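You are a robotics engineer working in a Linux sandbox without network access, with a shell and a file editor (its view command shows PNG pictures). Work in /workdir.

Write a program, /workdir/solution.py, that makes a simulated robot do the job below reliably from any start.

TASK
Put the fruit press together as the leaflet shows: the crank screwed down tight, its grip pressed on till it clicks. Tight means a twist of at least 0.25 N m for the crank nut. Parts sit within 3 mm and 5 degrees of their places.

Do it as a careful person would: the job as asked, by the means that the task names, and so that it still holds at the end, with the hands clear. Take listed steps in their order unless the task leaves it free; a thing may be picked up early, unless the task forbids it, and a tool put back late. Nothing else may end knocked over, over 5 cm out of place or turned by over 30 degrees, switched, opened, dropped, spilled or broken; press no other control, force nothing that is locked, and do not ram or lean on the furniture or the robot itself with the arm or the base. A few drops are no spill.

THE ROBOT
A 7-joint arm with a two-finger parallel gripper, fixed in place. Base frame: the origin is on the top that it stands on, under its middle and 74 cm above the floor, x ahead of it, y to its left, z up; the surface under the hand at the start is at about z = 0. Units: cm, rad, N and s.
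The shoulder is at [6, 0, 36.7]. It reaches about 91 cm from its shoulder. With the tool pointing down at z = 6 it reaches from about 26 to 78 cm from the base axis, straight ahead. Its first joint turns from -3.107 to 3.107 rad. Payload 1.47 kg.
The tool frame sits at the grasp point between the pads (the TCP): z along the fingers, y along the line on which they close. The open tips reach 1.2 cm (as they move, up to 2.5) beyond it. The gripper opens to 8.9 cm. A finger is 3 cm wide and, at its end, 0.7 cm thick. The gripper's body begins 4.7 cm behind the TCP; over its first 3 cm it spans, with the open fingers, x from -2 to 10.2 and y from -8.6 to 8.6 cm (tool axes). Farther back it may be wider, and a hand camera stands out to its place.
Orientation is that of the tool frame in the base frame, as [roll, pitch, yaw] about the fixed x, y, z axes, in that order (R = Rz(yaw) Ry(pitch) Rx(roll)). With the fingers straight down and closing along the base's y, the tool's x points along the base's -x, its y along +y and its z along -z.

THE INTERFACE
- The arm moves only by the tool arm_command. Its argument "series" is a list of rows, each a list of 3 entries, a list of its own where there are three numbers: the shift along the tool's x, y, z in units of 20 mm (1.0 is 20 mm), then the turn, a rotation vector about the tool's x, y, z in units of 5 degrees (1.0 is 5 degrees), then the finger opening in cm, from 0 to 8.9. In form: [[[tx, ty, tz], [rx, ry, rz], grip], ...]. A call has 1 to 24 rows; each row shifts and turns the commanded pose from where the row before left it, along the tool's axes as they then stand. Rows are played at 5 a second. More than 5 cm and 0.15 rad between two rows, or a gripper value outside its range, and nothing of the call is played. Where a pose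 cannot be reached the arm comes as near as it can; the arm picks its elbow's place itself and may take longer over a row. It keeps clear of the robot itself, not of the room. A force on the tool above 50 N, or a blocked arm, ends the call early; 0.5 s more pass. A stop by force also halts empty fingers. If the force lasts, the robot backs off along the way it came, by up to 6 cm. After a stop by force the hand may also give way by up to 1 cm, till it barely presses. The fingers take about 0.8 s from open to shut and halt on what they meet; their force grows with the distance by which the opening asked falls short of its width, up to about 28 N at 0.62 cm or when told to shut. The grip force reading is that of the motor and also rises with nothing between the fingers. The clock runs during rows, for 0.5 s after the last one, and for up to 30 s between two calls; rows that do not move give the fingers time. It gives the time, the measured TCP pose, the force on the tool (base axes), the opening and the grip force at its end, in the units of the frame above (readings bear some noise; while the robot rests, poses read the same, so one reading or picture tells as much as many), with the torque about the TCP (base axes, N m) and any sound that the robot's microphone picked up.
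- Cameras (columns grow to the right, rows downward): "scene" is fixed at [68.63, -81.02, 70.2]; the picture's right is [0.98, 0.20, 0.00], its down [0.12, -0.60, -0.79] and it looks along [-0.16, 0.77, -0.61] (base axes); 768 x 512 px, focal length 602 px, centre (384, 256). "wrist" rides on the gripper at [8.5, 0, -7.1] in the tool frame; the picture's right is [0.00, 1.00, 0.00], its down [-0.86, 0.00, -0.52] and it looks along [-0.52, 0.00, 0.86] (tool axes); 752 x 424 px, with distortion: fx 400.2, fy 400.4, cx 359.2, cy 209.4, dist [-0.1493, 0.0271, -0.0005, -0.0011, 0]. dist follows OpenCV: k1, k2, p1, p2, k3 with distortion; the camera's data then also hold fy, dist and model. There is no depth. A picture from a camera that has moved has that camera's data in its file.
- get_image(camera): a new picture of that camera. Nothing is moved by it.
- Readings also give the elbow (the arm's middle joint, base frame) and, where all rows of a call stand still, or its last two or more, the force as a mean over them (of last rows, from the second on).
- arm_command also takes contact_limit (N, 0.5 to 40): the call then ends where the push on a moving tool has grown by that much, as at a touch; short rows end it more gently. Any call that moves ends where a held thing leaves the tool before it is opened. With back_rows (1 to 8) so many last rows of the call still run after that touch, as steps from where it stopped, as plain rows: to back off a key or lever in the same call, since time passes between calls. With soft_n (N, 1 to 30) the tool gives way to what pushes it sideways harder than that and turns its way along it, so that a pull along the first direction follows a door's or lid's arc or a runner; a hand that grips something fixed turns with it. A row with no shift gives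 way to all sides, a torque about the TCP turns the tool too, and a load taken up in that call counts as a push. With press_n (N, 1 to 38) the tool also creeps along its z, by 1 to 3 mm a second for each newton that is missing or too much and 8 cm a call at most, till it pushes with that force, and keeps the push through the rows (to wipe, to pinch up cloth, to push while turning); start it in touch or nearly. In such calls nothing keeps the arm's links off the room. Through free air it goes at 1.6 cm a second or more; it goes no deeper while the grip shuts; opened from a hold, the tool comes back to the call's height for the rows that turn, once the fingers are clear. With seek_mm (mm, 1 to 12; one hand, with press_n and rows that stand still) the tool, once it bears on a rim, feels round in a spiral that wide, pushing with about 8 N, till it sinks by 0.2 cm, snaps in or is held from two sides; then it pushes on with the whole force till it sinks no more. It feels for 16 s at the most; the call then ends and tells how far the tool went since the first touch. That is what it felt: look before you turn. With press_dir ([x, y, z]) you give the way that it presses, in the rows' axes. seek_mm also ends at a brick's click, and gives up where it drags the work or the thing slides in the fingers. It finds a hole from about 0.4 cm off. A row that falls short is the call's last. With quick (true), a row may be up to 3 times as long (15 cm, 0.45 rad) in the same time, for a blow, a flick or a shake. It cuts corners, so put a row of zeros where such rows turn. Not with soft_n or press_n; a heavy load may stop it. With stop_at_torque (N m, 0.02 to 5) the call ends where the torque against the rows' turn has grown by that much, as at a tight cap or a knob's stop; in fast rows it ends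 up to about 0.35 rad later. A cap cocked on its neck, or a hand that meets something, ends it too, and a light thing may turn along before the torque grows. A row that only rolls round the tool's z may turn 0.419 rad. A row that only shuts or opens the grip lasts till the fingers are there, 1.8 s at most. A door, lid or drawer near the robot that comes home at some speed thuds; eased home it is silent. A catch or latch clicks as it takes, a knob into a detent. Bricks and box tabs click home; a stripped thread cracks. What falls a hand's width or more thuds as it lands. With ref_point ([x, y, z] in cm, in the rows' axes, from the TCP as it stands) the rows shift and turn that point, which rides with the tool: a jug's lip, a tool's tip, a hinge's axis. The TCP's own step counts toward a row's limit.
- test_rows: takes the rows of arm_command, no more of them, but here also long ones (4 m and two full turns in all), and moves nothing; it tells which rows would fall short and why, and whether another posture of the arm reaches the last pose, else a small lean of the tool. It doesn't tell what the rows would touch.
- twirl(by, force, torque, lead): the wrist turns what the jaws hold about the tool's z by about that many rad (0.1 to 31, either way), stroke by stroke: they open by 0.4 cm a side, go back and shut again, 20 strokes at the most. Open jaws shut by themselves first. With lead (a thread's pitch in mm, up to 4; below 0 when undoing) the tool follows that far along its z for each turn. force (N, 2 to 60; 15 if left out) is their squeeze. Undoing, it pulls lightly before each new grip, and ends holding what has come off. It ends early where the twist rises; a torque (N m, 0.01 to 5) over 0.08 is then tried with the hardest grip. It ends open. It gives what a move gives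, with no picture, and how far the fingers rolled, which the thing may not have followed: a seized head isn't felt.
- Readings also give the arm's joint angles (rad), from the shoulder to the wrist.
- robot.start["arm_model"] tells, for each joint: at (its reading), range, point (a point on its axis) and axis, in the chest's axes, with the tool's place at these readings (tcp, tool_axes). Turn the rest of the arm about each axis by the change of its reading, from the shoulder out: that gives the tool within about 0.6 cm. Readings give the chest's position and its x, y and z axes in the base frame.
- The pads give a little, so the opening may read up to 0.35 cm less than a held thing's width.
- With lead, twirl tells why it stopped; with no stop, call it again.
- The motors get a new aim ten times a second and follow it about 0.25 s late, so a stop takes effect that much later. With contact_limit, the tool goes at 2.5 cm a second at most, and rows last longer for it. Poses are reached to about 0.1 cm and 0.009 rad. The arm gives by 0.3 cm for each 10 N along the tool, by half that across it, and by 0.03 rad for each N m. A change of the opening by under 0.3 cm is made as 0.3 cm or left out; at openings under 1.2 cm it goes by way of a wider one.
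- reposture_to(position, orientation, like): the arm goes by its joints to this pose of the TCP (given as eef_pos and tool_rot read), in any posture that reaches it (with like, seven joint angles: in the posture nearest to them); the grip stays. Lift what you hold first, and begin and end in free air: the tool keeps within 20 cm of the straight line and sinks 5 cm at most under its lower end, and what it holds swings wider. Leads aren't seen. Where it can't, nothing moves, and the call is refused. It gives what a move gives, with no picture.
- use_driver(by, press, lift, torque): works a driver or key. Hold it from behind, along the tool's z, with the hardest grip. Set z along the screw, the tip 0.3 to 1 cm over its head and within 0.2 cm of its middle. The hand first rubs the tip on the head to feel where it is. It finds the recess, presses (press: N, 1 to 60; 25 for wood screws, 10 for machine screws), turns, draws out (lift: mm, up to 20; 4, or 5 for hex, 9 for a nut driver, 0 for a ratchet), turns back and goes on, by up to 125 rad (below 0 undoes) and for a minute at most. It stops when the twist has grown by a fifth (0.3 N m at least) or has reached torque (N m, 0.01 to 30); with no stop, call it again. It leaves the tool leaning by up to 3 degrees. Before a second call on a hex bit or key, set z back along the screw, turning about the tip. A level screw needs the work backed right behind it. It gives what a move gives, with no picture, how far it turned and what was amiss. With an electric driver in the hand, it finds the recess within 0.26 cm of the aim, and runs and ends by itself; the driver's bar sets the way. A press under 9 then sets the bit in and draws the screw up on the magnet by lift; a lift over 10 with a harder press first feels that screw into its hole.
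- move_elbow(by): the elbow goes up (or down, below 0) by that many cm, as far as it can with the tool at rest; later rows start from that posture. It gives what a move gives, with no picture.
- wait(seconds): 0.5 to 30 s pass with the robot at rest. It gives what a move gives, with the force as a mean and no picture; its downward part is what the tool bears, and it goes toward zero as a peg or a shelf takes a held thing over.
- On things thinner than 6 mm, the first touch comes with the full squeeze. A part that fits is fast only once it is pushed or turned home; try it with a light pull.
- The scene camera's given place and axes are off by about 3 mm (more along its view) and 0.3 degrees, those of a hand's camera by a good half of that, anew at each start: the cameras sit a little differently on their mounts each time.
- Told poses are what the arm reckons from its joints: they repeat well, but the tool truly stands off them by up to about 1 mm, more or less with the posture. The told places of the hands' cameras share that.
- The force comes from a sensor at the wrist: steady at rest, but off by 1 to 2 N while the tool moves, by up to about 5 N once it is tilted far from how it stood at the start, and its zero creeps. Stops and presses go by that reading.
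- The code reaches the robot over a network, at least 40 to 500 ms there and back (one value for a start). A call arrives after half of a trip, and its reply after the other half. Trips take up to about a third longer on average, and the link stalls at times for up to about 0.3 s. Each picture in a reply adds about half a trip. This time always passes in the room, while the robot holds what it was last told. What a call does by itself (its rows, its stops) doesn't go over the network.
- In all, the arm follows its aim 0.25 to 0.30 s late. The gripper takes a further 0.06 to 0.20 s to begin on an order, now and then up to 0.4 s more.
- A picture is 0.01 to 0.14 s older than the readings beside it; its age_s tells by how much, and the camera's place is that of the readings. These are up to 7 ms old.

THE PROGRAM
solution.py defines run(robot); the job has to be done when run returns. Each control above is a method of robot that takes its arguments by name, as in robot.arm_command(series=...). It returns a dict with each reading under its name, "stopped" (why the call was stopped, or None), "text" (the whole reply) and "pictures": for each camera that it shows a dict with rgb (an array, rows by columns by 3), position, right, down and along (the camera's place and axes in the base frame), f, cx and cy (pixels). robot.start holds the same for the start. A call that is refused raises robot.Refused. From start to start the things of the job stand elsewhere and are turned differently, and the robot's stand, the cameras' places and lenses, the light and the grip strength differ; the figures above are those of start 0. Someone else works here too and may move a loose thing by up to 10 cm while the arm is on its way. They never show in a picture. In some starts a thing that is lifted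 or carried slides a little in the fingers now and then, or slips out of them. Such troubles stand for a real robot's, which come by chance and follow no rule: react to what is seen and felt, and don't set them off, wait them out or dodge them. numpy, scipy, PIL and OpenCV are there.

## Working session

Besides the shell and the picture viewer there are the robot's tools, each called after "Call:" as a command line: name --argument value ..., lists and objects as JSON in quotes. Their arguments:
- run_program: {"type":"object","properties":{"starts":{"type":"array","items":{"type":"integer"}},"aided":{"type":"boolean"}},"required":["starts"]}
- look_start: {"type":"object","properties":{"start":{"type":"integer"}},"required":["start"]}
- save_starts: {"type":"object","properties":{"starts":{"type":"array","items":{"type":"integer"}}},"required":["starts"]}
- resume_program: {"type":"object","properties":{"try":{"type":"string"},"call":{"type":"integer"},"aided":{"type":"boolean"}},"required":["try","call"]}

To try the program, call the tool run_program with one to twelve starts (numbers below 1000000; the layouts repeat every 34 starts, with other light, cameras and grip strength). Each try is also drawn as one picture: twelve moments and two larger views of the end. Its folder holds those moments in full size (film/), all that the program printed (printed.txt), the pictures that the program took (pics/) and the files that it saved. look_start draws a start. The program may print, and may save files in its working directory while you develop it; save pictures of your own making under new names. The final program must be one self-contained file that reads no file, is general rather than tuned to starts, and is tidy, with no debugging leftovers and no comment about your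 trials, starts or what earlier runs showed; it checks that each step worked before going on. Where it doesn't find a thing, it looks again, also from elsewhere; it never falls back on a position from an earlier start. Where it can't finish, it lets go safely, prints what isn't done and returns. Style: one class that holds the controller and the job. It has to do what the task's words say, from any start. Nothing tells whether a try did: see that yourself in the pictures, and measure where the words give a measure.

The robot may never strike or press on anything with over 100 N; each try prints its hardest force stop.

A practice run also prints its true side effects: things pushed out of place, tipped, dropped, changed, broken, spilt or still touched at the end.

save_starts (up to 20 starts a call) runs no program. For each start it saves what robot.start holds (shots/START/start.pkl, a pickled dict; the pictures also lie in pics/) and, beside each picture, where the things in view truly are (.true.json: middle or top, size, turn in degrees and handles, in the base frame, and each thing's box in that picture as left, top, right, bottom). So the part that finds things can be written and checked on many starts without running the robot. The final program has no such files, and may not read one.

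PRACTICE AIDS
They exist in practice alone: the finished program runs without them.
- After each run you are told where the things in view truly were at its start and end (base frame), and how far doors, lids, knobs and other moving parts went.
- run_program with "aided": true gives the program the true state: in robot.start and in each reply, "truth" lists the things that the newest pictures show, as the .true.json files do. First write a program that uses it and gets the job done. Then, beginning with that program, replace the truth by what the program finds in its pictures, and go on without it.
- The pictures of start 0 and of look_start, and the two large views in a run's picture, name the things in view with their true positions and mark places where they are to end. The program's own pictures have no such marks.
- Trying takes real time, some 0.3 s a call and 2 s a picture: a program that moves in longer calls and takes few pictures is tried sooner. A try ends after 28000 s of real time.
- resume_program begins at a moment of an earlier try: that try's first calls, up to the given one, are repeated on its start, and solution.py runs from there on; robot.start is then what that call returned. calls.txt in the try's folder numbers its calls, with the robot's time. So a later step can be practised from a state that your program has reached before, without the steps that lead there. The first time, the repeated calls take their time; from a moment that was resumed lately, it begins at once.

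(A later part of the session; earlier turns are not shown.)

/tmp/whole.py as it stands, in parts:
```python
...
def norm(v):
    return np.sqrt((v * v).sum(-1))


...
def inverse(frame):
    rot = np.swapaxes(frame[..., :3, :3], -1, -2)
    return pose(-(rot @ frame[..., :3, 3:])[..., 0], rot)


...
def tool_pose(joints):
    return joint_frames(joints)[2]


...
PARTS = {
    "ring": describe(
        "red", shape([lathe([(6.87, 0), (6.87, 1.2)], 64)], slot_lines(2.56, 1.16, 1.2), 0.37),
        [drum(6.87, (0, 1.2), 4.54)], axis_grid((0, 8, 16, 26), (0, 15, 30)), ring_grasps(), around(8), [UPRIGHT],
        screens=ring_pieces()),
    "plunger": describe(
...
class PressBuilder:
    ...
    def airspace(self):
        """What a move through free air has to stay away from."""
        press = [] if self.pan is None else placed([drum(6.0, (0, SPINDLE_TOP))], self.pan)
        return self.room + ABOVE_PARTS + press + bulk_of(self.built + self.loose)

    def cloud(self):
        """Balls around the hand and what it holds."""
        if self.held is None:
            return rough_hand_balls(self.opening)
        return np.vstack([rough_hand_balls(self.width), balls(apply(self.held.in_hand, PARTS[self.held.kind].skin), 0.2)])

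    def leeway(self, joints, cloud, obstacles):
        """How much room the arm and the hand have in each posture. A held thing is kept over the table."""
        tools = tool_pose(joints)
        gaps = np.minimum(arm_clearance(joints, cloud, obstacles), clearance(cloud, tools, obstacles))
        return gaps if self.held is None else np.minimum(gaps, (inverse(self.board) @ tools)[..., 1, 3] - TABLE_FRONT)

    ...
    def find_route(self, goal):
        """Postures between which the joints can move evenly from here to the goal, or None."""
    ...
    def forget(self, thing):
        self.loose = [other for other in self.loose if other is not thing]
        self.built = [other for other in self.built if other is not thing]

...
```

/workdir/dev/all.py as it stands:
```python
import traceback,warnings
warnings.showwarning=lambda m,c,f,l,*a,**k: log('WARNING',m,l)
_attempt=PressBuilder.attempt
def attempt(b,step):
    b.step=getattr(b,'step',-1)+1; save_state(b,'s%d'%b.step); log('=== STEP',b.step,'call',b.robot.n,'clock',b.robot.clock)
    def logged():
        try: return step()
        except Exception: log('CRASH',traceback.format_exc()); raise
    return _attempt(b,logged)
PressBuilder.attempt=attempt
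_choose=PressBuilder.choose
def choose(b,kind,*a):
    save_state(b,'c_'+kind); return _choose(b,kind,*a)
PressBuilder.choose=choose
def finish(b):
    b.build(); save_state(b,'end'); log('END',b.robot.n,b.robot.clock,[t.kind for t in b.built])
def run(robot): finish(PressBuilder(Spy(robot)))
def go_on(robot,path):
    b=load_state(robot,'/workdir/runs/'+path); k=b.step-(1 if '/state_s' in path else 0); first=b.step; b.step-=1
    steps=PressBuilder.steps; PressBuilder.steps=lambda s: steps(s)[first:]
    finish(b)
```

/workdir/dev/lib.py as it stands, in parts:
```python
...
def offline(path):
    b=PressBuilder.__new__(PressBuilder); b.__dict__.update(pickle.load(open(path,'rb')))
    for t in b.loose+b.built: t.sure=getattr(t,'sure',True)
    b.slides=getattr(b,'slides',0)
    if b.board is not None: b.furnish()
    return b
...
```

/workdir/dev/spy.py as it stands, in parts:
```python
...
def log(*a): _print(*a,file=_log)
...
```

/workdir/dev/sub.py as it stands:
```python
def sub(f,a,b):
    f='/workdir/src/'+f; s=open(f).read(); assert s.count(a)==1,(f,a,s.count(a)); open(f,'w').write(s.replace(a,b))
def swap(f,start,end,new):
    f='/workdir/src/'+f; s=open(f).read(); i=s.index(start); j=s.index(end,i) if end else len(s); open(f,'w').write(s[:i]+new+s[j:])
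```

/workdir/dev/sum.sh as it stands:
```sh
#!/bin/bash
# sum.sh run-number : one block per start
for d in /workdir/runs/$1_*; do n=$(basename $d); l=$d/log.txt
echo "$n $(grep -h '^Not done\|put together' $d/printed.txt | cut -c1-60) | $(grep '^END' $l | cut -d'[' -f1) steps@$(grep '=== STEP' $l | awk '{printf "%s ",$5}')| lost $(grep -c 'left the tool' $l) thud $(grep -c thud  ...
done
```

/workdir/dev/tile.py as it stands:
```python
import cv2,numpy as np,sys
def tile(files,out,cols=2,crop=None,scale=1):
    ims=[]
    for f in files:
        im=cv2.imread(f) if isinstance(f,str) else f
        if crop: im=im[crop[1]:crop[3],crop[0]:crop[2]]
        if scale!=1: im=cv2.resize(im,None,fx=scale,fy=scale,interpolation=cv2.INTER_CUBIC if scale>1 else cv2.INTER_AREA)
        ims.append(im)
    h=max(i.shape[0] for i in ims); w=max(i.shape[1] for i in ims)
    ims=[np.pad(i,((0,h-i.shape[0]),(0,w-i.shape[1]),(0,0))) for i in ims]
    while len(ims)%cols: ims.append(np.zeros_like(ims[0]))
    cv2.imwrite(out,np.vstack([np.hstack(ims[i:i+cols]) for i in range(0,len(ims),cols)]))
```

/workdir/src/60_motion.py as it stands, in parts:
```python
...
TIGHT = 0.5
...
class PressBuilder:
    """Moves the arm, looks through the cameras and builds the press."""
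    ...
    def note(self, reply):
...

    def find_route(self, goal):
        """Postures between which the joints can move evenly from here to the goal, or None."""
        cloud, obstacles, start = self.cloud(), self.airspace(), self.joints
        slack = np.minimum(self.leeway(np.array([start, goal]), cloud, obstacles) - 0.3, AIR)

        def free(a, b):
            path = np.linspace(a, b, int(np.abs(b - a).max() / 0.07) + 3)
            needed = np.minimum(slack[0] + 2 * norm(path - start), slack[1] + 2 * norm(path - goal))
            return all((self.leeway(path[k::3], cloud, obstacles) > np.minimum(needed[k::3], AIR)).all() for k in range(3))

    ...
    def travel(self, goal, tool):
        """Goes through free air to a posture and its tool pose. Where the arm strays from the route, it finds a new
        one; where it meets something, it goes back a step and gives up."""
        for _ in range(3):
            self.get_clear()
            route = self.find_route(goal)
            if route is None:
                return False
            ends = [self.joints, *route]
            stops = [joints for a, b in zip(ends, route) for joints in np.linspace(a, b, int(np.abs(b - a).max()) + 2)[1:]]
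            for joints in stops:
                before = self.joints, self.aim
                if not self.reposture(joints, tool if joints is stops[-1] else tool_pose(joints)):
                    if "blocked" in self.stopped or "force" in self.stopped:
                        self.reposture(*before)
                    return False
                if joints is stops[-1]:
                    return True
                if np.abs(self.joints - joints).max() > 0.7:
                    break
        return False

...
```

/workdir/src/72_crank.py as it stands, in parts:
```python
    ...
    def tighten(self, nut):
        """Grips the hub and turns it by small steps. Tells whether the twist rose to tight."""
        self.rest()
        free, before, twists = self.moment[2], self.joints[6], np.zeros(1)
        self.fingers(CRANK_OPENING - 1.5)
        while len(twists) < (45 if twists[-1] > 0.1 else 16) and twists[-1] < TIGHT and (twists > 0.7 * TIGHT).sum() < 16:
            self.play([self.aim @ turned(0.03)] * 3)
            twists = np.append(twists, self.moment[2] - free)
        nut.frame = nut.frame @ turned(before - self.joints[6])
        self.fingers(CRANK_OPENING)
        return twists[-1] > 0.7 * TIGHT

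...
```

```bash
cd /workdir && cat > dev/t23.py <<'EOF'
exec(open('/workdir/dev/lib.py').read())
b=offline(glob.glob('/workdir/runs/037_start9/state_c_plunger*')[0]); t=[t for t in b.loose if t.kind=='plunger'][0]; b.forget(t)
b.held=Record(kind='plunger',in_hand=inverse(PARTS['plunger'].grasps[5]),width=3.1,quality=1); b.width=3.1
b.joints=np.array([-1.19,1.07,-0.12,0.74,0.03,0.92,0.22]); goal=np.array([-1.38,-0.25,0.12,2.34,0.67,1.27,-2.07])
path=np.linspace(b.joints,goal,30); c,o=b.cloud(),b.airspace()
print(b.leeway(path,c,o).round(1)); print(tool_pose(path)[::4,:3,3])
for i in range(10):
    t0=time.time(); r=b.find_route(goal); print(r and len(r),round(time.time()-t0,2))
EOF
python3 dev/t23.py
```

```text
[2.2 2.7 3.2 3.6 4.1 4.6 5.1 5.6 6.  6.  6.  6.  6.  6.  6.  6.  5.3 4.8 4.2 3.8 3.3 3.  2.7 2.5 2.3 2.2 2.1 2.2 2.2 2.4]
[[ 30.841 -76.266  26.26 ]
 [ 29.776 -72.437  28.35 ]
 [ 29.338 -67.43   30.381]
 [ 29.319 -61.427  32.225]
 [ 29.498 -54.631  33.71 ]
 [ 29.675 -47.279  34.648]
 [ 29.697 -39.636  34.865]
 [ 29.465 -31.996  34.231]]
3 0.21
4 0.49
None 0.46
None 0.42
None 0.49
None 0.5
4 0.54
None 0.49
6 0.39
4 0.21
```

```bash
cd /workdir && cat > /tmp/e.py <<'EOF'
exec(open('/workdir/dev/sub.py').read())
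sub('60_motion.py','''    def find_route(self, goal):
        """Postures between which the joints can move evenly from here to the goal, or None."""''','''    def find_route(self, goal, growth):
        """Postures between which the joints can move evenly from here to the goal, or None.
        From either end, the room on the way has to grow by so many cm for each rad."""''')
sub('60_motion.py','''slack[0] + 2 * norm(path - start), slack[1] + 2 * norm(path - goal))''','''slack[0] + growth * norm(path - start), slack[1] + growth * norm(path - goal))''')
sub('60_motion.py','''            route = self.find_route(goal)
''','''            route = self.find_route(goal, 2.0) or self.find_route(goal, 0.4)
''')
sub('72_crank.py','''        return twists[-1] > 0.7 * TIGHT''','''        return twists[-4:].max() > 0.7 * TIGHT''')
EOF
python3 /tmp/e.py; sed -i 's/r=b.find_route(goal)/r=b.find_route(goal,2) or b.find_route(goal,.4)/' dev/t23.py; python3 dev/t23.py | tail -10
cat >> dev/spy.py <<'EOF'
_tighten=PressBuilder.tighten
def tighten(b,nut):
    ms=[]; note=b.note
    def n(r): note(r); ms.append(b.moment[2])
    b.note=n
    try: return _tighten(b,nut)
    finally: del b.note; log('   twists',np.array(ms)-ms[0])
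PressBuilder.tighten=tighten
EOF
./build.sh spy.py all.py
```

```text
3 0.21
4 0.49
3 0.65
3 0.6
4 0.52
3 0.69
4 0.21
3 0.73
4 0.35
4 0.31
2539 solution.py
```

Call:
run_program --starts '[18,19,20,21,22,23,24,25]'

```text
start 18: the program ran to its end; ended at 2079 s after 1229 calls; force stops 0; side effects: none; picture: runs/038_start18/film.png
truly, at the start (base frame, cm): oak stave middle [21.8, 30.5, 6.7], turned -75.0 degrees; oak stave middle [24.6, 20.5, 3.4], turned 131.0 degrees; oak stave middle [40.4, 31.4, 0.5], turned 42.0 degrees; oak stave middle [29.7, 37.8, 1.9], turned 29.0 degrees; oak stave middle [25.3, 26.1, 3.4], turned 135.0 degrees; oak stave middle [36.9, 17.2, 1.9], turned -160.0 degrees; oak stave middle [31.4, 5.1, 1.9], turned 161.0 degrees; oak stave middle [49.9, 12.6, 1.9], turned -151.0 degrees; slotted ring middle [56.0, -18.4, 2.0], turned -11.0 degrees; pressing plunger middle [81.0, -23.9, 6.6], turned -83.0 degrees; spacer block middle [59.5, -35.6, 2.9], turned 110.0 degrees; thrust washer middle [18.9, 5.0, 1.8], turned 103.0 degrees; crank nut middle [64.8, -1.5, 2.7], turned 134.0 degrees; crank grip middle [26.2, 3.8, 2.6], turned -138.0 degrees; press pan middle [41.5, -0.9, 11.1], turned -45.0 degrees; fruit press board middle [44.2, 1.8, 1.6], turned -45.0 degrees
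truly, at the end (base frame, cm): oak stave middle [42.4, 5.5, 10.2], turned 180.0 degrees; oak stave middle [46.3, -3.9, 10.2], turned -135.0 degrees; oak stave middle [38.5, 3.8, 10.2], turned 45.0 degrees; oak stave middle [36.9, 0.0, 10.2], turned 90.0 degrees; oak stave middle [42.4, -5.5, 10.2], turned 0.0 degrees; oak stave middle [47.9, -0.1, 10.2], turned -90.0 degrees; oak stave middle [38.5, -3.9, 10.2], turned 135.0 degrees; oak stave middle [46.3, 3.8, 10.2], turned -45.0 degrees; slotted ring middle [42.4, -0.1, 14.5], turned 45.0 degrees; pressing plunger middle [42.3, 0.0, 10.4], turned 7.0 degrees; spacer block middle [42.4, -0.1, 17.5], turned 135.0 degrees; thrust washer middle [42.5, 0.0, 19.4], turned -1.0 degrees; crank nut middle [43.6, -1.6, 22.0], turned -54.0 degrees; crank grip middle [46.1, -5.0, 24.4], turned 126.0 degrees; press pan middle [41.5, -1.0, 11.1], turned -45.0 degrees; fruit press board middle [44.2, 1.8, 1.6], turned -45.0 degrees
Not done: the last look over all parts

start 19: the program ran to its end; ended at 2687 s after 1471 calls; force stops 0; side effects: none; picture: runs/038_start19/film.png
truly, at the start (base frame, cm): oak stave middle [42.5, 13.2, 1.3], turned -90.0 degrees; oak stave middle [39.4, -6.6, 1.9], turned 0.0 degrees; oak stave middle [36.0, 4.1, 3.5], turned 80.0 degrees; oak stave middle [42.4, -4.1, 3.6], turned 91.0 degrees; oak stave middle [28.8, 0.3, 1.9], turned -173.0 degrees; oak stave middle [28.4, -11.2, 1.9], turned -160.0 degrees; oak stave middle [30.8, 2.2, 2.7], turned -1.0 degrees; oak stave middle [51.5, -26.7, 5.3], turned -69.0 degrees; slotted ring middle [14.5, -51.6, 1.7], turned 73.0 degrees; pressing plunger middle [42.3, -74.0, 6.7], turned 59.0 degrees; spacer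 block middle [19.9, -69.7, 2.9], turned 72.0 degrees; thrust washer middle [18.2, -12.8, 1.8], turned 22.0 degrees; crank nut middle [39.3, -43.8, 2.7], turned -2.0 degrees; crank grip middle [26.6, -16.1, 2.6], turned 30.0 degrees; press pan middle [28.7, -30.0, 11.1], turned -90.0 degrees; fruit press board middle [32.5, -30.0, 1.6], turned -90.0 degrees
truly, at the end (base frame, cm): oak stave middle [30.0, -24.5, 10.2], turned 180.0 degrees; oak stave middle [26.1, -26.1, 10.2], turned 46.0 degrees; oak stave middle [33.9, -33.9, 10.2], turned 45.0 degrees; oak stave middle [35.5, -30.0, 10.2], turned -90.0 degrees; oak stave middle [26.1, -33.9, 10.2], turned 135.0 degrees; oak stave middle [30.0, -35.5, 10.2], turned -180.0 degrees; oak stave middle [24.5, -30.0, 10.2], turned -90.0 degrees; oak stave middle [33.9, -26.1, 10.2], turned -45.0 degrees; slotted ring middle [30.0, -30.0, 14.5], turned 90.0 degrees; pressing plunger middle [29.9, -29.9, 10.4], turned 165.0 degrees; spacer block middle [29.9, -30.0, 17.5], turned 157.0 degrees; thrust washer middle [30.0, -29.9, 19.4], turned -127.0 degrees; crank nut middle [29.1, -28.3, 22.0], turned 117.0 degrees; crank grip middle [27.1, -24.5, 24.4], turned 82.0 degrees; press pan middle [28.7, -30.0, 11.1], turned -90.0 degrees; fruit press board middle [32.5, -30.0, 1.6], turned -90.0 degrees
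The press is put together.

start 20: the program ran to its end; ended at 1531 s after 936 calls; force stops 0; side effects: none; picture: runs/038_start20/film.png
truly, at the start (base frame, cm): oak stave middle [27.1, 42.9, 5.3], turned 144.0 degrees; oak stave middle [22.8, 38.4, 6.7], turned -79.0 degrees; oak stave middle [36.6, 12.9, 1.9], turned 136.0 degrees; oak stave middle [23.7, 32.2, 1.9], turned -142.0 degrees; oak stave middle [15.8, 25.8, 1.9], turned -143.0 degrees; oak stave middle [38.8, 29.6, 1.9], turned 53.0 degrees; oak stave middle [24.4, 16.1, 1.9], turned 39.0 degrees; oak stave middle [47.7, 19.6, 1.9], turned 53.0 degrees; slotted ring middle [54.5, -18.4, 2.0], turned -45.0 degrees; pressing plunger middle [74.3, -23.9, 7.0], turned 103.0 degrees; spacer block middle [59.4, -29.7, 2.9], turned 163.0 degrees; thrust washer middle [15.6, 12.2, 1.8], turned -47.0 degrees; crank nut middle [58.6, 7.6, 2.7], turned 140.0 degrees; crank grip middle [28.7, 5.3, 2.6], turned -135.0 degrees
truly, at the end (base frame, cm): oak stave middle [46.4, 3.9, 10.2], turned 135.0 degrees; oak stave middle [42.5, 5.5, 10.2], turned 180.0 degrees; oak stave middle [46.3, -3.9, 10.2], turned -135.0 degrees; oak stave middle [42.5, -5.5, 10.2], turned 0.0 degrees; oak stave middle [38.6, 3.9, 10.2], turned 45.0 degrees; oak stave middle [37.0, 0.0, 10.2], turned 90.0 degrees; oak stave middle [48.0, 0.0, 10.2], turned -90.0 degrees; oak stave middle [38.6, -3.9, 10.2], turned -45.0 degrees; slotted ring middle [42.5, 0.0, 14.5], turned 0.0 degrees; pressing plunger middle [42.5, 0.0, 10.4], turned 57.0 degrees; spacer block middle [42.5, 0.0, 17.5], turned 171.0 degrees; thrust washer middle [42.4, 0.0, 19.4], turned 36.0 degrees; crank nut middle [43.5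, -1.6, 22.0], turned -57.0 degrees; crank grip middle [45.8, -5.2, 24.4], turned -179.0 degrees; press pan middle [41.5, -0.9, 11.1], turned -45.0 degrees; fruit press board middle [44.2, 1.8, 1.6], turned -45.0 degrees
The press is put together.

start 21: the program ran to its end; ended at 1690 s after 1011 calls; force stops 0; side effects: none; picture: runs/038_start21/film.png
truly, at the start (base frame, cm): oak stave middle [38.5, 10.8, 1.9], turned 167.0 degrees; oak stave middle [53.6, 17.1, 0.5], turned -33.0 degrees; oak stave middle [38.9, -7.4, 1.9], turned 156.0 degrees; oak stave middle [37.1, -2.0, 2.9], turned 164.0 degrees; oak stave middle [48.0, -2.5, 1.9], turned 12.0 degrees; oak stave middle [33.5, -17.1, 1.9], turned -90.0 degrees; oak stave middle [29.4, -8.2, 1.9], turned 19.0 degrees; oak stave middle [45.7, -18.4, 1.9], turned -36.0 degrees; slotted ring middle [14.1, -50.7, 1.6], turned -158.0 degrees; pressing plunger middle [43.5, -69.5, 7.0], turned -1.0 degrees; spacer block middle [23.3, -66.5, 2.9], turned -157.0 degrees; thrust washer middle [20.8, -9.1, 1.8], turned 86.0 degrees; crank nut middle [31.9, -57.4, 2.7], turned 0.0 degrees; crank grip middle [25.7, 5.8, 2.6], turned -154.0 degrees
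truly, at the end (base frame, cm): oak stave middle [33.9, -26.1, 10.2], turned 135.0 degrees; oak stave middle [33.9, -33.8, 10.2], turned -135.0 degrees; oak stave middle [26.2, -33.9, 10.2], turned 135.0 degrees; oak stave middle [30.0, -24.5, 10.2], turned -179.0 degrees; oak stave middle [26.2, -26.1, 10.2], turned -135.0 degrees; oak stave middle [24.5, -30.0, 10.2], turned -90.0 degrees; oak stave middle [30.1, -35.5, 10.2], turned 0.0 degrees; oak stave middle [35.5, -30.0, 10.2], turned 90.0 degrees; slotted ring middle [30.1, -29.9, 14.5], turned -135.0 degrees; pressing plunger middle [30.0, -30.0, 10.4], turned -64.0 degrees; spacer block middle [30.0, -30.0, 17.5], turned -82.0 degrees; thrust washer middle [30.1, -29.9, 19.4], turned -151.0 degrees; crank nut middle [28.7, -28.6, 22.0], turned 132.0 degrees; crank grip middle [25.8, -25.4, 24.4], turned 164.0 degrees; press pan middle [28.7, -30.0, 11.1], turned -90.0 degrees; fruit press board middle [32.5, -30.0, 1.6], turned -90.0 degrees
The press is put together.

start 22: the program ran to its end; ended at 1789 s after 1100 calls; force stops 0; side effects: none; picture: runs/038_start22/film.png
truly, at the start (base frame, cm): oak stave middle [26.0, 5.6, 1.9], turned -85.0 degrees; oak stave middle [31.2, 23.4, 6.7], turned 70.0 degrees; oak stave middle [28.6, 18.1, 1.9], turned 179.0 degrees; oak stave middle [35.0, 31.7, 1.9], turned 88.0 degrees; oak stave middle [38.0, 5.6, 1.9], turned -29.0 degrees; oak stave middle [50.6, 14.8, 1.4], turned 145.0 degrees; oak stave middle [39.1, 9.7, 2.9], turned -161.0 degrees; oak stave middle [54.8, 9.5, 0.5], turned 109.0 degrees; slotted ring middle [20.7, -31.3, 2.0], turned 167.0 degrees; pressing plunger middle [41.4, -48.6, 7.0], turned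 65.0 degrees; spacer block middle [21.9, -51.9, 2.9], turned -137.0 degrees; thrust washer middle [22.2, 12.6, 1.8], turned 79.0 degrees; crank nut middle [45.9, -32.9, 2.7], turned 80.0 degrees; crank grip middle [25.2, 24.4, 2.6], turned 147.0 degrees; press pan middle [28.7, -10.0, 11.1], turned -90.0 degrees; fruit press board middle [32.5, -10.0, 1.6], turned -90.0 degrees
truly, at the end (base frame, cm): oak stave middle [30.0, -15.5, 10.2], turned -1.0 degrees; oak stave middle [33.9, -6.1, 10.2], turned -45.0 degrees; oak stave middle [30.0, -4.5, 10.2], turned -180.0 degrees; oak stave middle [35.5, -10.0, 10.2], turned -90.0 degrees; oak stave middle [26.1, -13.9, 10.2], turned -45.0 degrees; oak stave middle [26.1, -6.1, 10.2], turned 45.0 degrees; oak stave middle [24.5, -10.0, 10.2], turned 90.0 degrees; oak stave middle [33.9, -13.9, 10.2], turned 45.0 degrees; slotted ring middle [30.0, -10.0, 14.5], turned 135.0 degrees; pressing plunger middle [30.1, -10.1, 10.4], turned -164.0 degrees; spacer block middle [30.0, -9.9, 17.5], turned -80.0 degrees; thrust washer middle [30.0, -10.1, 19.4], turned -150.0 degrees; crank nut middle [31.8, -10.5, 22.0], turned -16.0 degrees; crank grip middle [36.0, -11.8, 24.4], turned 39.0 degrees; press pan middle [28.7, -10.0, 11.1], turned -90.0 degrees; fruit press board middle [32.5, -10.0, 1.6], turned -90.0 degrees
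The press is put together.

start 23: the program ran to its end; ended at 1672 s after 1004 calls; force stops 0; side effects: none; picture: runs/038_start23/film.png
truly, at the start (base frame, cm): oak stave middle [38.4, 29.5, 1.9], turned 47.0 degrees; oak stave middle [40.7, 8.7, 1.9], turned -21.0 degrees; oak stave middle [40.0, 10.1, 3.3], turned -19.0 degrees; oak stave middle [21.3, 18.0, 1.9], turned -155.0 degrees; oak stave middle [29.2, 15.8, 3.4], turned -54.0 degrees; oak stave middle [22.0, 31.6, 1.9], turned -141.0 degrees; oak stave middle [28.6, 37.3, 1.9], turned 83.0 degrees; oak stave middle [58.4, 12.6, 1.2], turned -135.0 degrees; slotted ring middle [49.9, -28.3, 1.8], turned 61.0 degrees; pressing plunger middle [82.8, -29.5, 6.5], turned 11.0 degrees; spacer block middle [65.9, -34.6, 2.9], turned 128.0 degrees; thrust washer middle [30.5, 0.6, 1.8], turned 114.0 degrees; crank nut middle [64.5, -15.8, 2.7], turned 177.0 degrees; crank grip middle [18.9, -0.8, 1.2], turned -150.0 degrees; press pan middle [45.0, -4.5, 11.1], turned -45.0 degrees; fruit press board middle [47.7, -1.7, 1.6], turned -45.0 degrees
truly, at the end (base frame, cm): oak stave middle [42.2, 0.4, 10.2], turned 45.0 degrees; oak stave middle [46.1, -9.0, 10.2], turned 0.0 degrees; oak stave middle [49.9, 0.4, 10.2], turned 135.0 degrees; oak stave middle [49.9, -7.4, 10.2], turned 45.0 degrees; oak stave middle [46.0, 2.0, 10.2], turned 180.0 degrees; oak stave middle [51.5, -3.5, 10.2], turned 90.0 degrees; oak stave middle [40.5, -3.5, 10.2], turned -91.0 degrees; oak stave middle [42.2, -7.4, 10.2], turned 135.0 degrees; slotted ring middle [46.0, -3.5, 14.5], turned 90.0 degrees; pressing plunger middle [46.0, -3.4, 10.4], turned 73.0 degrees; spacer block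 middle [46.0, -3.4, 17.5], turned 133.0 degrees; thrust washer middle [46.0, -3.5, 19.4], turned -25.0 degrees; crank nut middle [47.2, -4.9, 22.0], turned -50.0 degrees; crank grip middle [50.0, -8.2, 24.4], turned 134.0 degrees; press pan middle [45.1, -4.4, 11.1], turned -45.0 degrees; fruit press board middle [47.7, -1.7, 1.6], turned -45.0 degrees
The press is put together.

start 24: the program ran to its end; ended at 1565 s after 922 calls; force stops 0; side effects: none; picture: runs/038_start24/film.png
truly, at the start (base frame, cm): oak stave middle [64.4, 9.7, 2.5], turned 152.0 degrees; oak stave middle [50.0, 8.3, 2.8], turned 129.0 degrees; oak stave middle [70.7, 15.3, 3.1], turned -107.0 degrees; oak stave middle [69.9, 16.9, 1.9], turned 11.0 degrees; oak stave middle [59.3, 3.7, 1.9], turned 152.0 degrees; oak stave middle [64.6, 21.4, 1.9], turned -40.0 degrees; oak stave middle [45.0, 6.2, 1.9], turned -61.0 degrees; oak stave middle [53.0, -7.5, 1.9], turned -109.0 degrees; slotted ring middle [17.0, -19.1, 2.0], turned -135.0 degrees; pressing plunger middle [8.1, -42.5, 6.6], turned 163.0 degrees; spacer block middle [2.7, -29.4, 2.9], turned -28.0 degrees; thrust washer middle [42.6, 13.9, 1.8], turned 54.0 degrees; crank nut middle [31.3, -32.8, 2.7], turned 71.0 degrees; crank grip middle [46.9, 19.5, 2.6], turned 90.0 degrees; fruit press leaflet middle [36.4, -47.7, 13.3], turned -135.0 degrees; press pan middle [34.4, -6.1, 11.1], turned -135.0 degrees
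truly, at the end (base frame, cm): oak stave middle [35.4, -1.6, 10.2], turned 180.0 degrees; oak stave middle [40.9, -7.1, 10.2], turned 90.0 degrees; oak stave middle [31.5, -11.0, 10.2], turned 135.0 degrees; oak stave middle [31.5, -3.2, 10.2], turned -134.0 degrees; oak stave middle [39.3, -3.2, 10.2], turned 135.0 degrees; oak stave middle [39.3, -11.0, 10.2], turned -135.0 degrees; oak stave middle [29.9, -7.1, 10.2], turned 90.0 degrees; oak stave middle [35.3, -12.6, 10.2], turned 180.0 degrees; slotted ring middle [35.4, -7.1, 14.5], turned -90.0 degrees; pressing plunger middle [35.4, -7.2, 10.4], turned -144.0 degrees; spacer block middle [35.4, -7.1, 17.5], turned 13.0 degrees; thrust washer middle [35.4, -7.1, 19.4], turned 0.0 degrees; crank nut middle [36.7, -8.4, 22.0], turned -46.0 degrees; crank grip middle [39.7, -11.5, 24.4], turned -105.0 degrees; press pan middle [34.4, -6.1, 11.1], turned -135.0 degrees; fruit press board middle [37.1, -8.8, 1.6], turned -135.0 degrees
The press is put together.

start 25: the program ran to its end; ended at 2073 s after 1072 calls; force stops 0; side effects: none; picture: runs/038_start25/film.png
truly, at the start (base frame, cm): oak stave middle [21.2, 18.1, 1.9], turned -156.0 degrees; oak stave middle [24.2, 12.1, 2.4], turned -48.0 degrees; oak stave middle [34.7, 21.9, 1.9], turned 39.0 degrees; oak stave middle [30.3, 20.9, 3.5], turned 7.0 degrees; oak stave middle [42.7, 24.8, 1.9], turned -120.0 degrees; oak stave middle [41.3, 6.0, 1.9], turned 128.0 degrees; oak stave middle [37.3, 30.8, 2.3], turned -11.0 degrees; oak stave middle [50.7, 12.7, 1.9], turned -88.0 degrees; slotted ring middle [51.4, -30.7, 1.7], turned -62.0 degrees; pressing plunger middle [76.2, -26.3, 7.0], turned 116.0 degrees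; spacer block middle [68.5, -38.3, 2.9], turned -89.0 degrees; thrust washer middle [24.1, 3.5, 1.8], turned -149.0 degrees; crank nut middle [61.9, -16.0, 2.7], turned 153.0 degrees; crank grip middle [18.9, 8.9, 2.6], turned -134.0 degrees
truly, at the end (base frame, cm): oak stave middle [42.0, 0.4, 10.2], turned -135.0 degrees; oak stave middle [40.4, -3.5, 10.2], turned -90.0 degrees; oak stave middle [45.9, -9.0, 10.2], turned -1.0 degrees; oak stave middle [45.9, 1.9, 10.2], turned 0.0 degrees; oak stave middle [51.4, -3.6, 10.2], turned 90.0 degrees; oak stave middle [42.1, -7.4, 10.2], turned 135.0 degrees; oak stave middle [49.8, -7.4, 10.2], turned -135.0 degrees; oak stave middle [49.8, 0.3, 10.2], turned -45.0 degrees; slotted ring middle [45.9, -3.6, 14.5], turned -45.0 degrees; pressing plunger middle [45.9, -3.6, 10.4], turned 167.0 degrees; spacer block middle [45.9, -3.5, 17.5], turned -86.0 degrees; thrust washer middle [46.0, -3.5, 19.4], turned 68.0 degrees; crank nut middle [47.3, -4.8, 22.0], turned -43.0 degrees; crank grip middle [50.4, -7.8, 24.4], turned 147.0 degrees; press pan middle [45.0, -4.5, 11.1], turned -45.0 degrees; fruit press board middle [47.7, -1.7, 1.6], turned -45.0 degrees
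The press is put together.
```

```bash
cd /workdir && dev/sum.sh 038; grep -l "leant\|blocked" runs/038_*/log.txt; grep -h twists runs/038_*/log.txt | cut -c1-220; sed -n '/=== STEP 10/,$p' runs/038_start18/log.txt | cut -c1-200
```

```text
038_start18 Not done: the last look over all parts | END 1224 2078.6  steps@0 33 65 324 743 776 827 857 895 1074 1172 1213 1223 | lost 1 thud 0 search 0 slide 10 takeF 4 insF 0 confF 0 seek 1 setdown 1 laydown 0 findpress 0 trav 1 crash 0 warn 0
038_start19 The press is put together. | END 1401 2686.5  steps@0 38 72 274 826 857 897 929 995 1183 1351 1391 1400 | lost 0 thud 0 search 1 slide 4 takeF 4 insF 0 confF 0 seek 1 setdown 4 laydown 0 findpress 0 trav 23 crash 0 warn 0
038_start20 The press is put together. | END 933 1531.1  steps@0 32 67 249 477 506 549 580 629 804 886 923 932 | lost 0 thud 0 search 0 slide 1 takeF 1 insF 0 confF 0 seek 3 setdown 1 laydown 0 findpress 0 trav 0 crash 0 warn 0
038_start21 The press is put together. | END 1007 1689.8  steps@0 39 69 255 497 525 576 607 681 866 956 994 1006 | lost 0 thud 0 search 1 slide 2 takeF 1 insF 0 confF 1 seek 0 setdown 1 laydown 0 findpress 0 trav 0 crash 0 warn 0
038_start22 The press is put together. | END 1091 1788.6  steps@0 46 84 239 519 548 581 611 656 900 987 1079 1090 | lost 0 thud 0 search 0 slide 1 takeF 1 insF 0 confF 0 seek 1 setdown 2 laydown 0 findpress 1 trav 2 crash 0 warn 0
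038_start23 The press is put together. | END 999 1671.8  steps@0 30 63 233 489 521 556 586 625 810 946 987 998 | lost 0 thud 0 search 0 slide 2 takeF 0 insF 0 confF 0 seek 5 setdown 2 laydown 0 findpress 0 trav 0 crash 0 warn 0
038_start24 The press is put together. | END 918 1565.2  steps@0 39 75 226 482 516 550 583 613 794 867 906 917 | lost 1 thud 0 search 1 slide 1 takeF 2 insF 0 confF 0 seek 2 setdown 1 laydown 0 findpress 0 trav 0 crash 0 warn 0
038_start25 The press is put together. | END 1064 2072.4  steps@0 28 65 224 508 540 577 609 651 858 1014 1052 1063 | lost 0 thud 0 search 0 slide 3 takeF 1 insF 0 confF 0 seek 0 setdown 3 laydown 0 findpress 0 trav 1 crash 0 warn 0
   twists [ 0.    0.    0.11  0.13  0.19  0.19  0.15  0.12  0.11  0.08  0.    0.03  0.07  0.21  0.21  0.25  0.32  0.33  0.36  0.34  0.27  0.27  0.34  0.47  0.48  0.59 -0.01]
   twists [0.   0.01 0.19 0.17 0.14 0.15 0.13 0.11 0.04 0.05 0.04 0.17 0.3  0.34 0.32 0.41 0.34 0.29 0.32 0.25 0.46 0.46 0.5  0.  ]
   twists [0.   0.02 0.08 0.19 0.18 0.14 0.13 0.12 0.1  0.04 0.04 0.07 0.21 0.26 0.23 0.36 0.32 0.37 0.34 0.22 0.28 0.27 0.28 0.55 0.01]
   twists [ 0.   -0.02  0.15  0.12  0.06  0.15  0.11  0.02 -0.01 -0.11  0.24  0.26  0.35  0.39  0.4   0.33  0.32  0.31  0.3   0.26  0.23  0.4   0.46  0.77  0.  ]
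   twists [ 0.    0.06  0.08  0.16  0.2   0.22  0.19  0.18  0.13  0.13  0.08  0.05  0.01  0.02  0.19  0.24  0.27  0.29  0.33  0.32  0.32  0.26  0.28  0.31  0.36  0.31  0.55 -0.01]
   twists [ 0.   -0.01  0.17  0.16  0.15  0.1   0.08  0.04  0.04 -0.04  0.2   0.32  0.35  0.38  0.3   0.35  0.34  0.25  0.3   0.41  0.5   0.01]
   twists [0.   0.   0.07 0.1  0.11 0.16 0.22 0.18 0.18 0.16 0.15 0.11 0.08 0.04 0.1  0.21 0.24 0.22 0.36 0.37 0.33 0.3  0.3  0.31 0.3  0.49 0.39 0.42 0.55 0.01]
   twists [ 0.   -0.09  0.08  0.09  0.15  0.15  0.13 -0.03  0.06 -0.01  0.2   0.34  0.37  0.44  0.37  0.31  0.28  0.28  0.44  0.39  0.46  0.67 -0.01]
   twists [ 0.   -0.01  0.04  0.18  0.14  0.17  0.16  0.15  0.09  0.1   0.06  0.05  0.02  0.2   0.27  0.26  0.3   0.18  0.37  0.32  0.21  0.27  0.2   0.25  0.01  0.  ]
   twists [ 0.   -0.09  0.2   0.11  0.16  0.14  0.1   0.06 -0.03 -0.04  0.24  0.32  0.36  0.26  0.31  0.26 -0.01 -0.01]
   twists [ 0.   -0.1   0.16  0.15  0.14  0.12  0.07  0.04  0.    0.04  0.21  0.34  0.31  0.3   0.25  0.29  0.26  0.38  0.92 -0.01]
   twists [ 0.    0.07  0.04  0.11  0.01  0.01  0.08  0.27  0.4   0.35  0.38  0.28  0.31  0.27  0.28  0.25  0.25  0.18  0.1  -0.01]
   twists [ 0.   -0.05  0.08  0.19  0.16  0.05  0.11  0.06 -0.07  0.01  0.24  0.31  0.38  0.27  0.3   0.27  0.24  0.64  0.  ]
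   twists [ 0.   -0.07  0.03  0.04  0.12  0.17  0.17  0.15  0.08  0.06  0.06  0.02  0.02 -0.07  0.11  0.15  0.22  0.22  0.28  0.29  0.27  0.28  0.24  0.16  0.28  0.35  0.45  0.47  0.59  0.  ]
   twists [ 0.   -0.07  0.16  0.13  0.14  0.1   0.03  0.05  0.02 -0.05  0.06  0.18  0.24  0.38  0.25  0.34  0.32  0.21  0.21  0.29  0.45  0.45  0.45  0.67 -0.01]
   twists [ 0.   -0.06  0.02  0.14  0.12  0.13  0.19  0.1   0.12  0.08  0.12  0.06 -0.05  0.04  0.2   0.23  0.27  0.26  0.31  0.38  0.39  0.38  0.34  0.32  0.29  0.32  0.52 -0.01]
   twists [ 0.    0.1   0.19  0.13  0.09  0.12  0.09  0.07 -0.04  0.02  0.13  0.27  0.26  0.3   0.25  0.29  0.24  0.24  0.32  0.37  0.47  0.56  0.  ]
   twists [ 0.   -0.04 -0.1  -0.11 -0.04  0.06  0.06  0.1   0.16  0.21  0.2   0.16  0.14  0.12 -0.11  0.    0.08  0.  ]
   twists [ 0.    0.04  0.18  0.2   0.16  0.14  0.12  0.03 -0.04 -0.01 -0.02  0.29  0.34  0.36  0.37  0.33  0.29  0.37  0.45  0.44  0.57  0.  ]
   twists [ 0.   -0.05  0.09  0.18  0.13  0.13  0.14 -0.01  0.08 -0.08  0.05  0.2   0.32  0.28  0.3   0.33  0.21  0.22  0.37  0.37  0.4   0.52  0.  ]
=== STEP 10 call 1172 clock 2006.3
put_aside() -> None [calls 1173-1172 pic 200 cpu 0] 
  crank True 1 [ 0.02 -0.02 19.81] yaw 1 call 1178
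 tighten(nut[ 1.61 -1.03 22.06] t0 q1.00) -> True [calls 1182-1205 pic 201 cpu 0] 
   twists [0.   0.01 0.19 0.17 0.14 0.15 0.13 0.11 0.04 0.05 0.04 0.17 0.3  0.34 0.32 0.41 0.34 0.29 0.32 0.25 0.46 0.46 0.5  0.  ]
  crank True 2 [-0.01 -0.03 19.8 ] yaw 173 call 1213
screw_down() -> True [calls 1173-1213 pic 203 cpu 1] 
=== STEP 11 call 1213 clock 2061.0
put_aside() -> None [calls 1214-1213 pic 203 cpu 0] 
review() -> False [calls 1214-1223 pic 206 cpu 1] 
=== STEP 12 call 1223 clock 2073.9
put_aside() -> None [calls 1224-1223 pic 206 cpu 0] 
END 1224 2078.6 ['stave', 'stave', 'stave', 'stave', 'stave', 'stave', 'stave', 'stave', 'ring', 'plunger', 'spacer', 'washer', 'nut']
```

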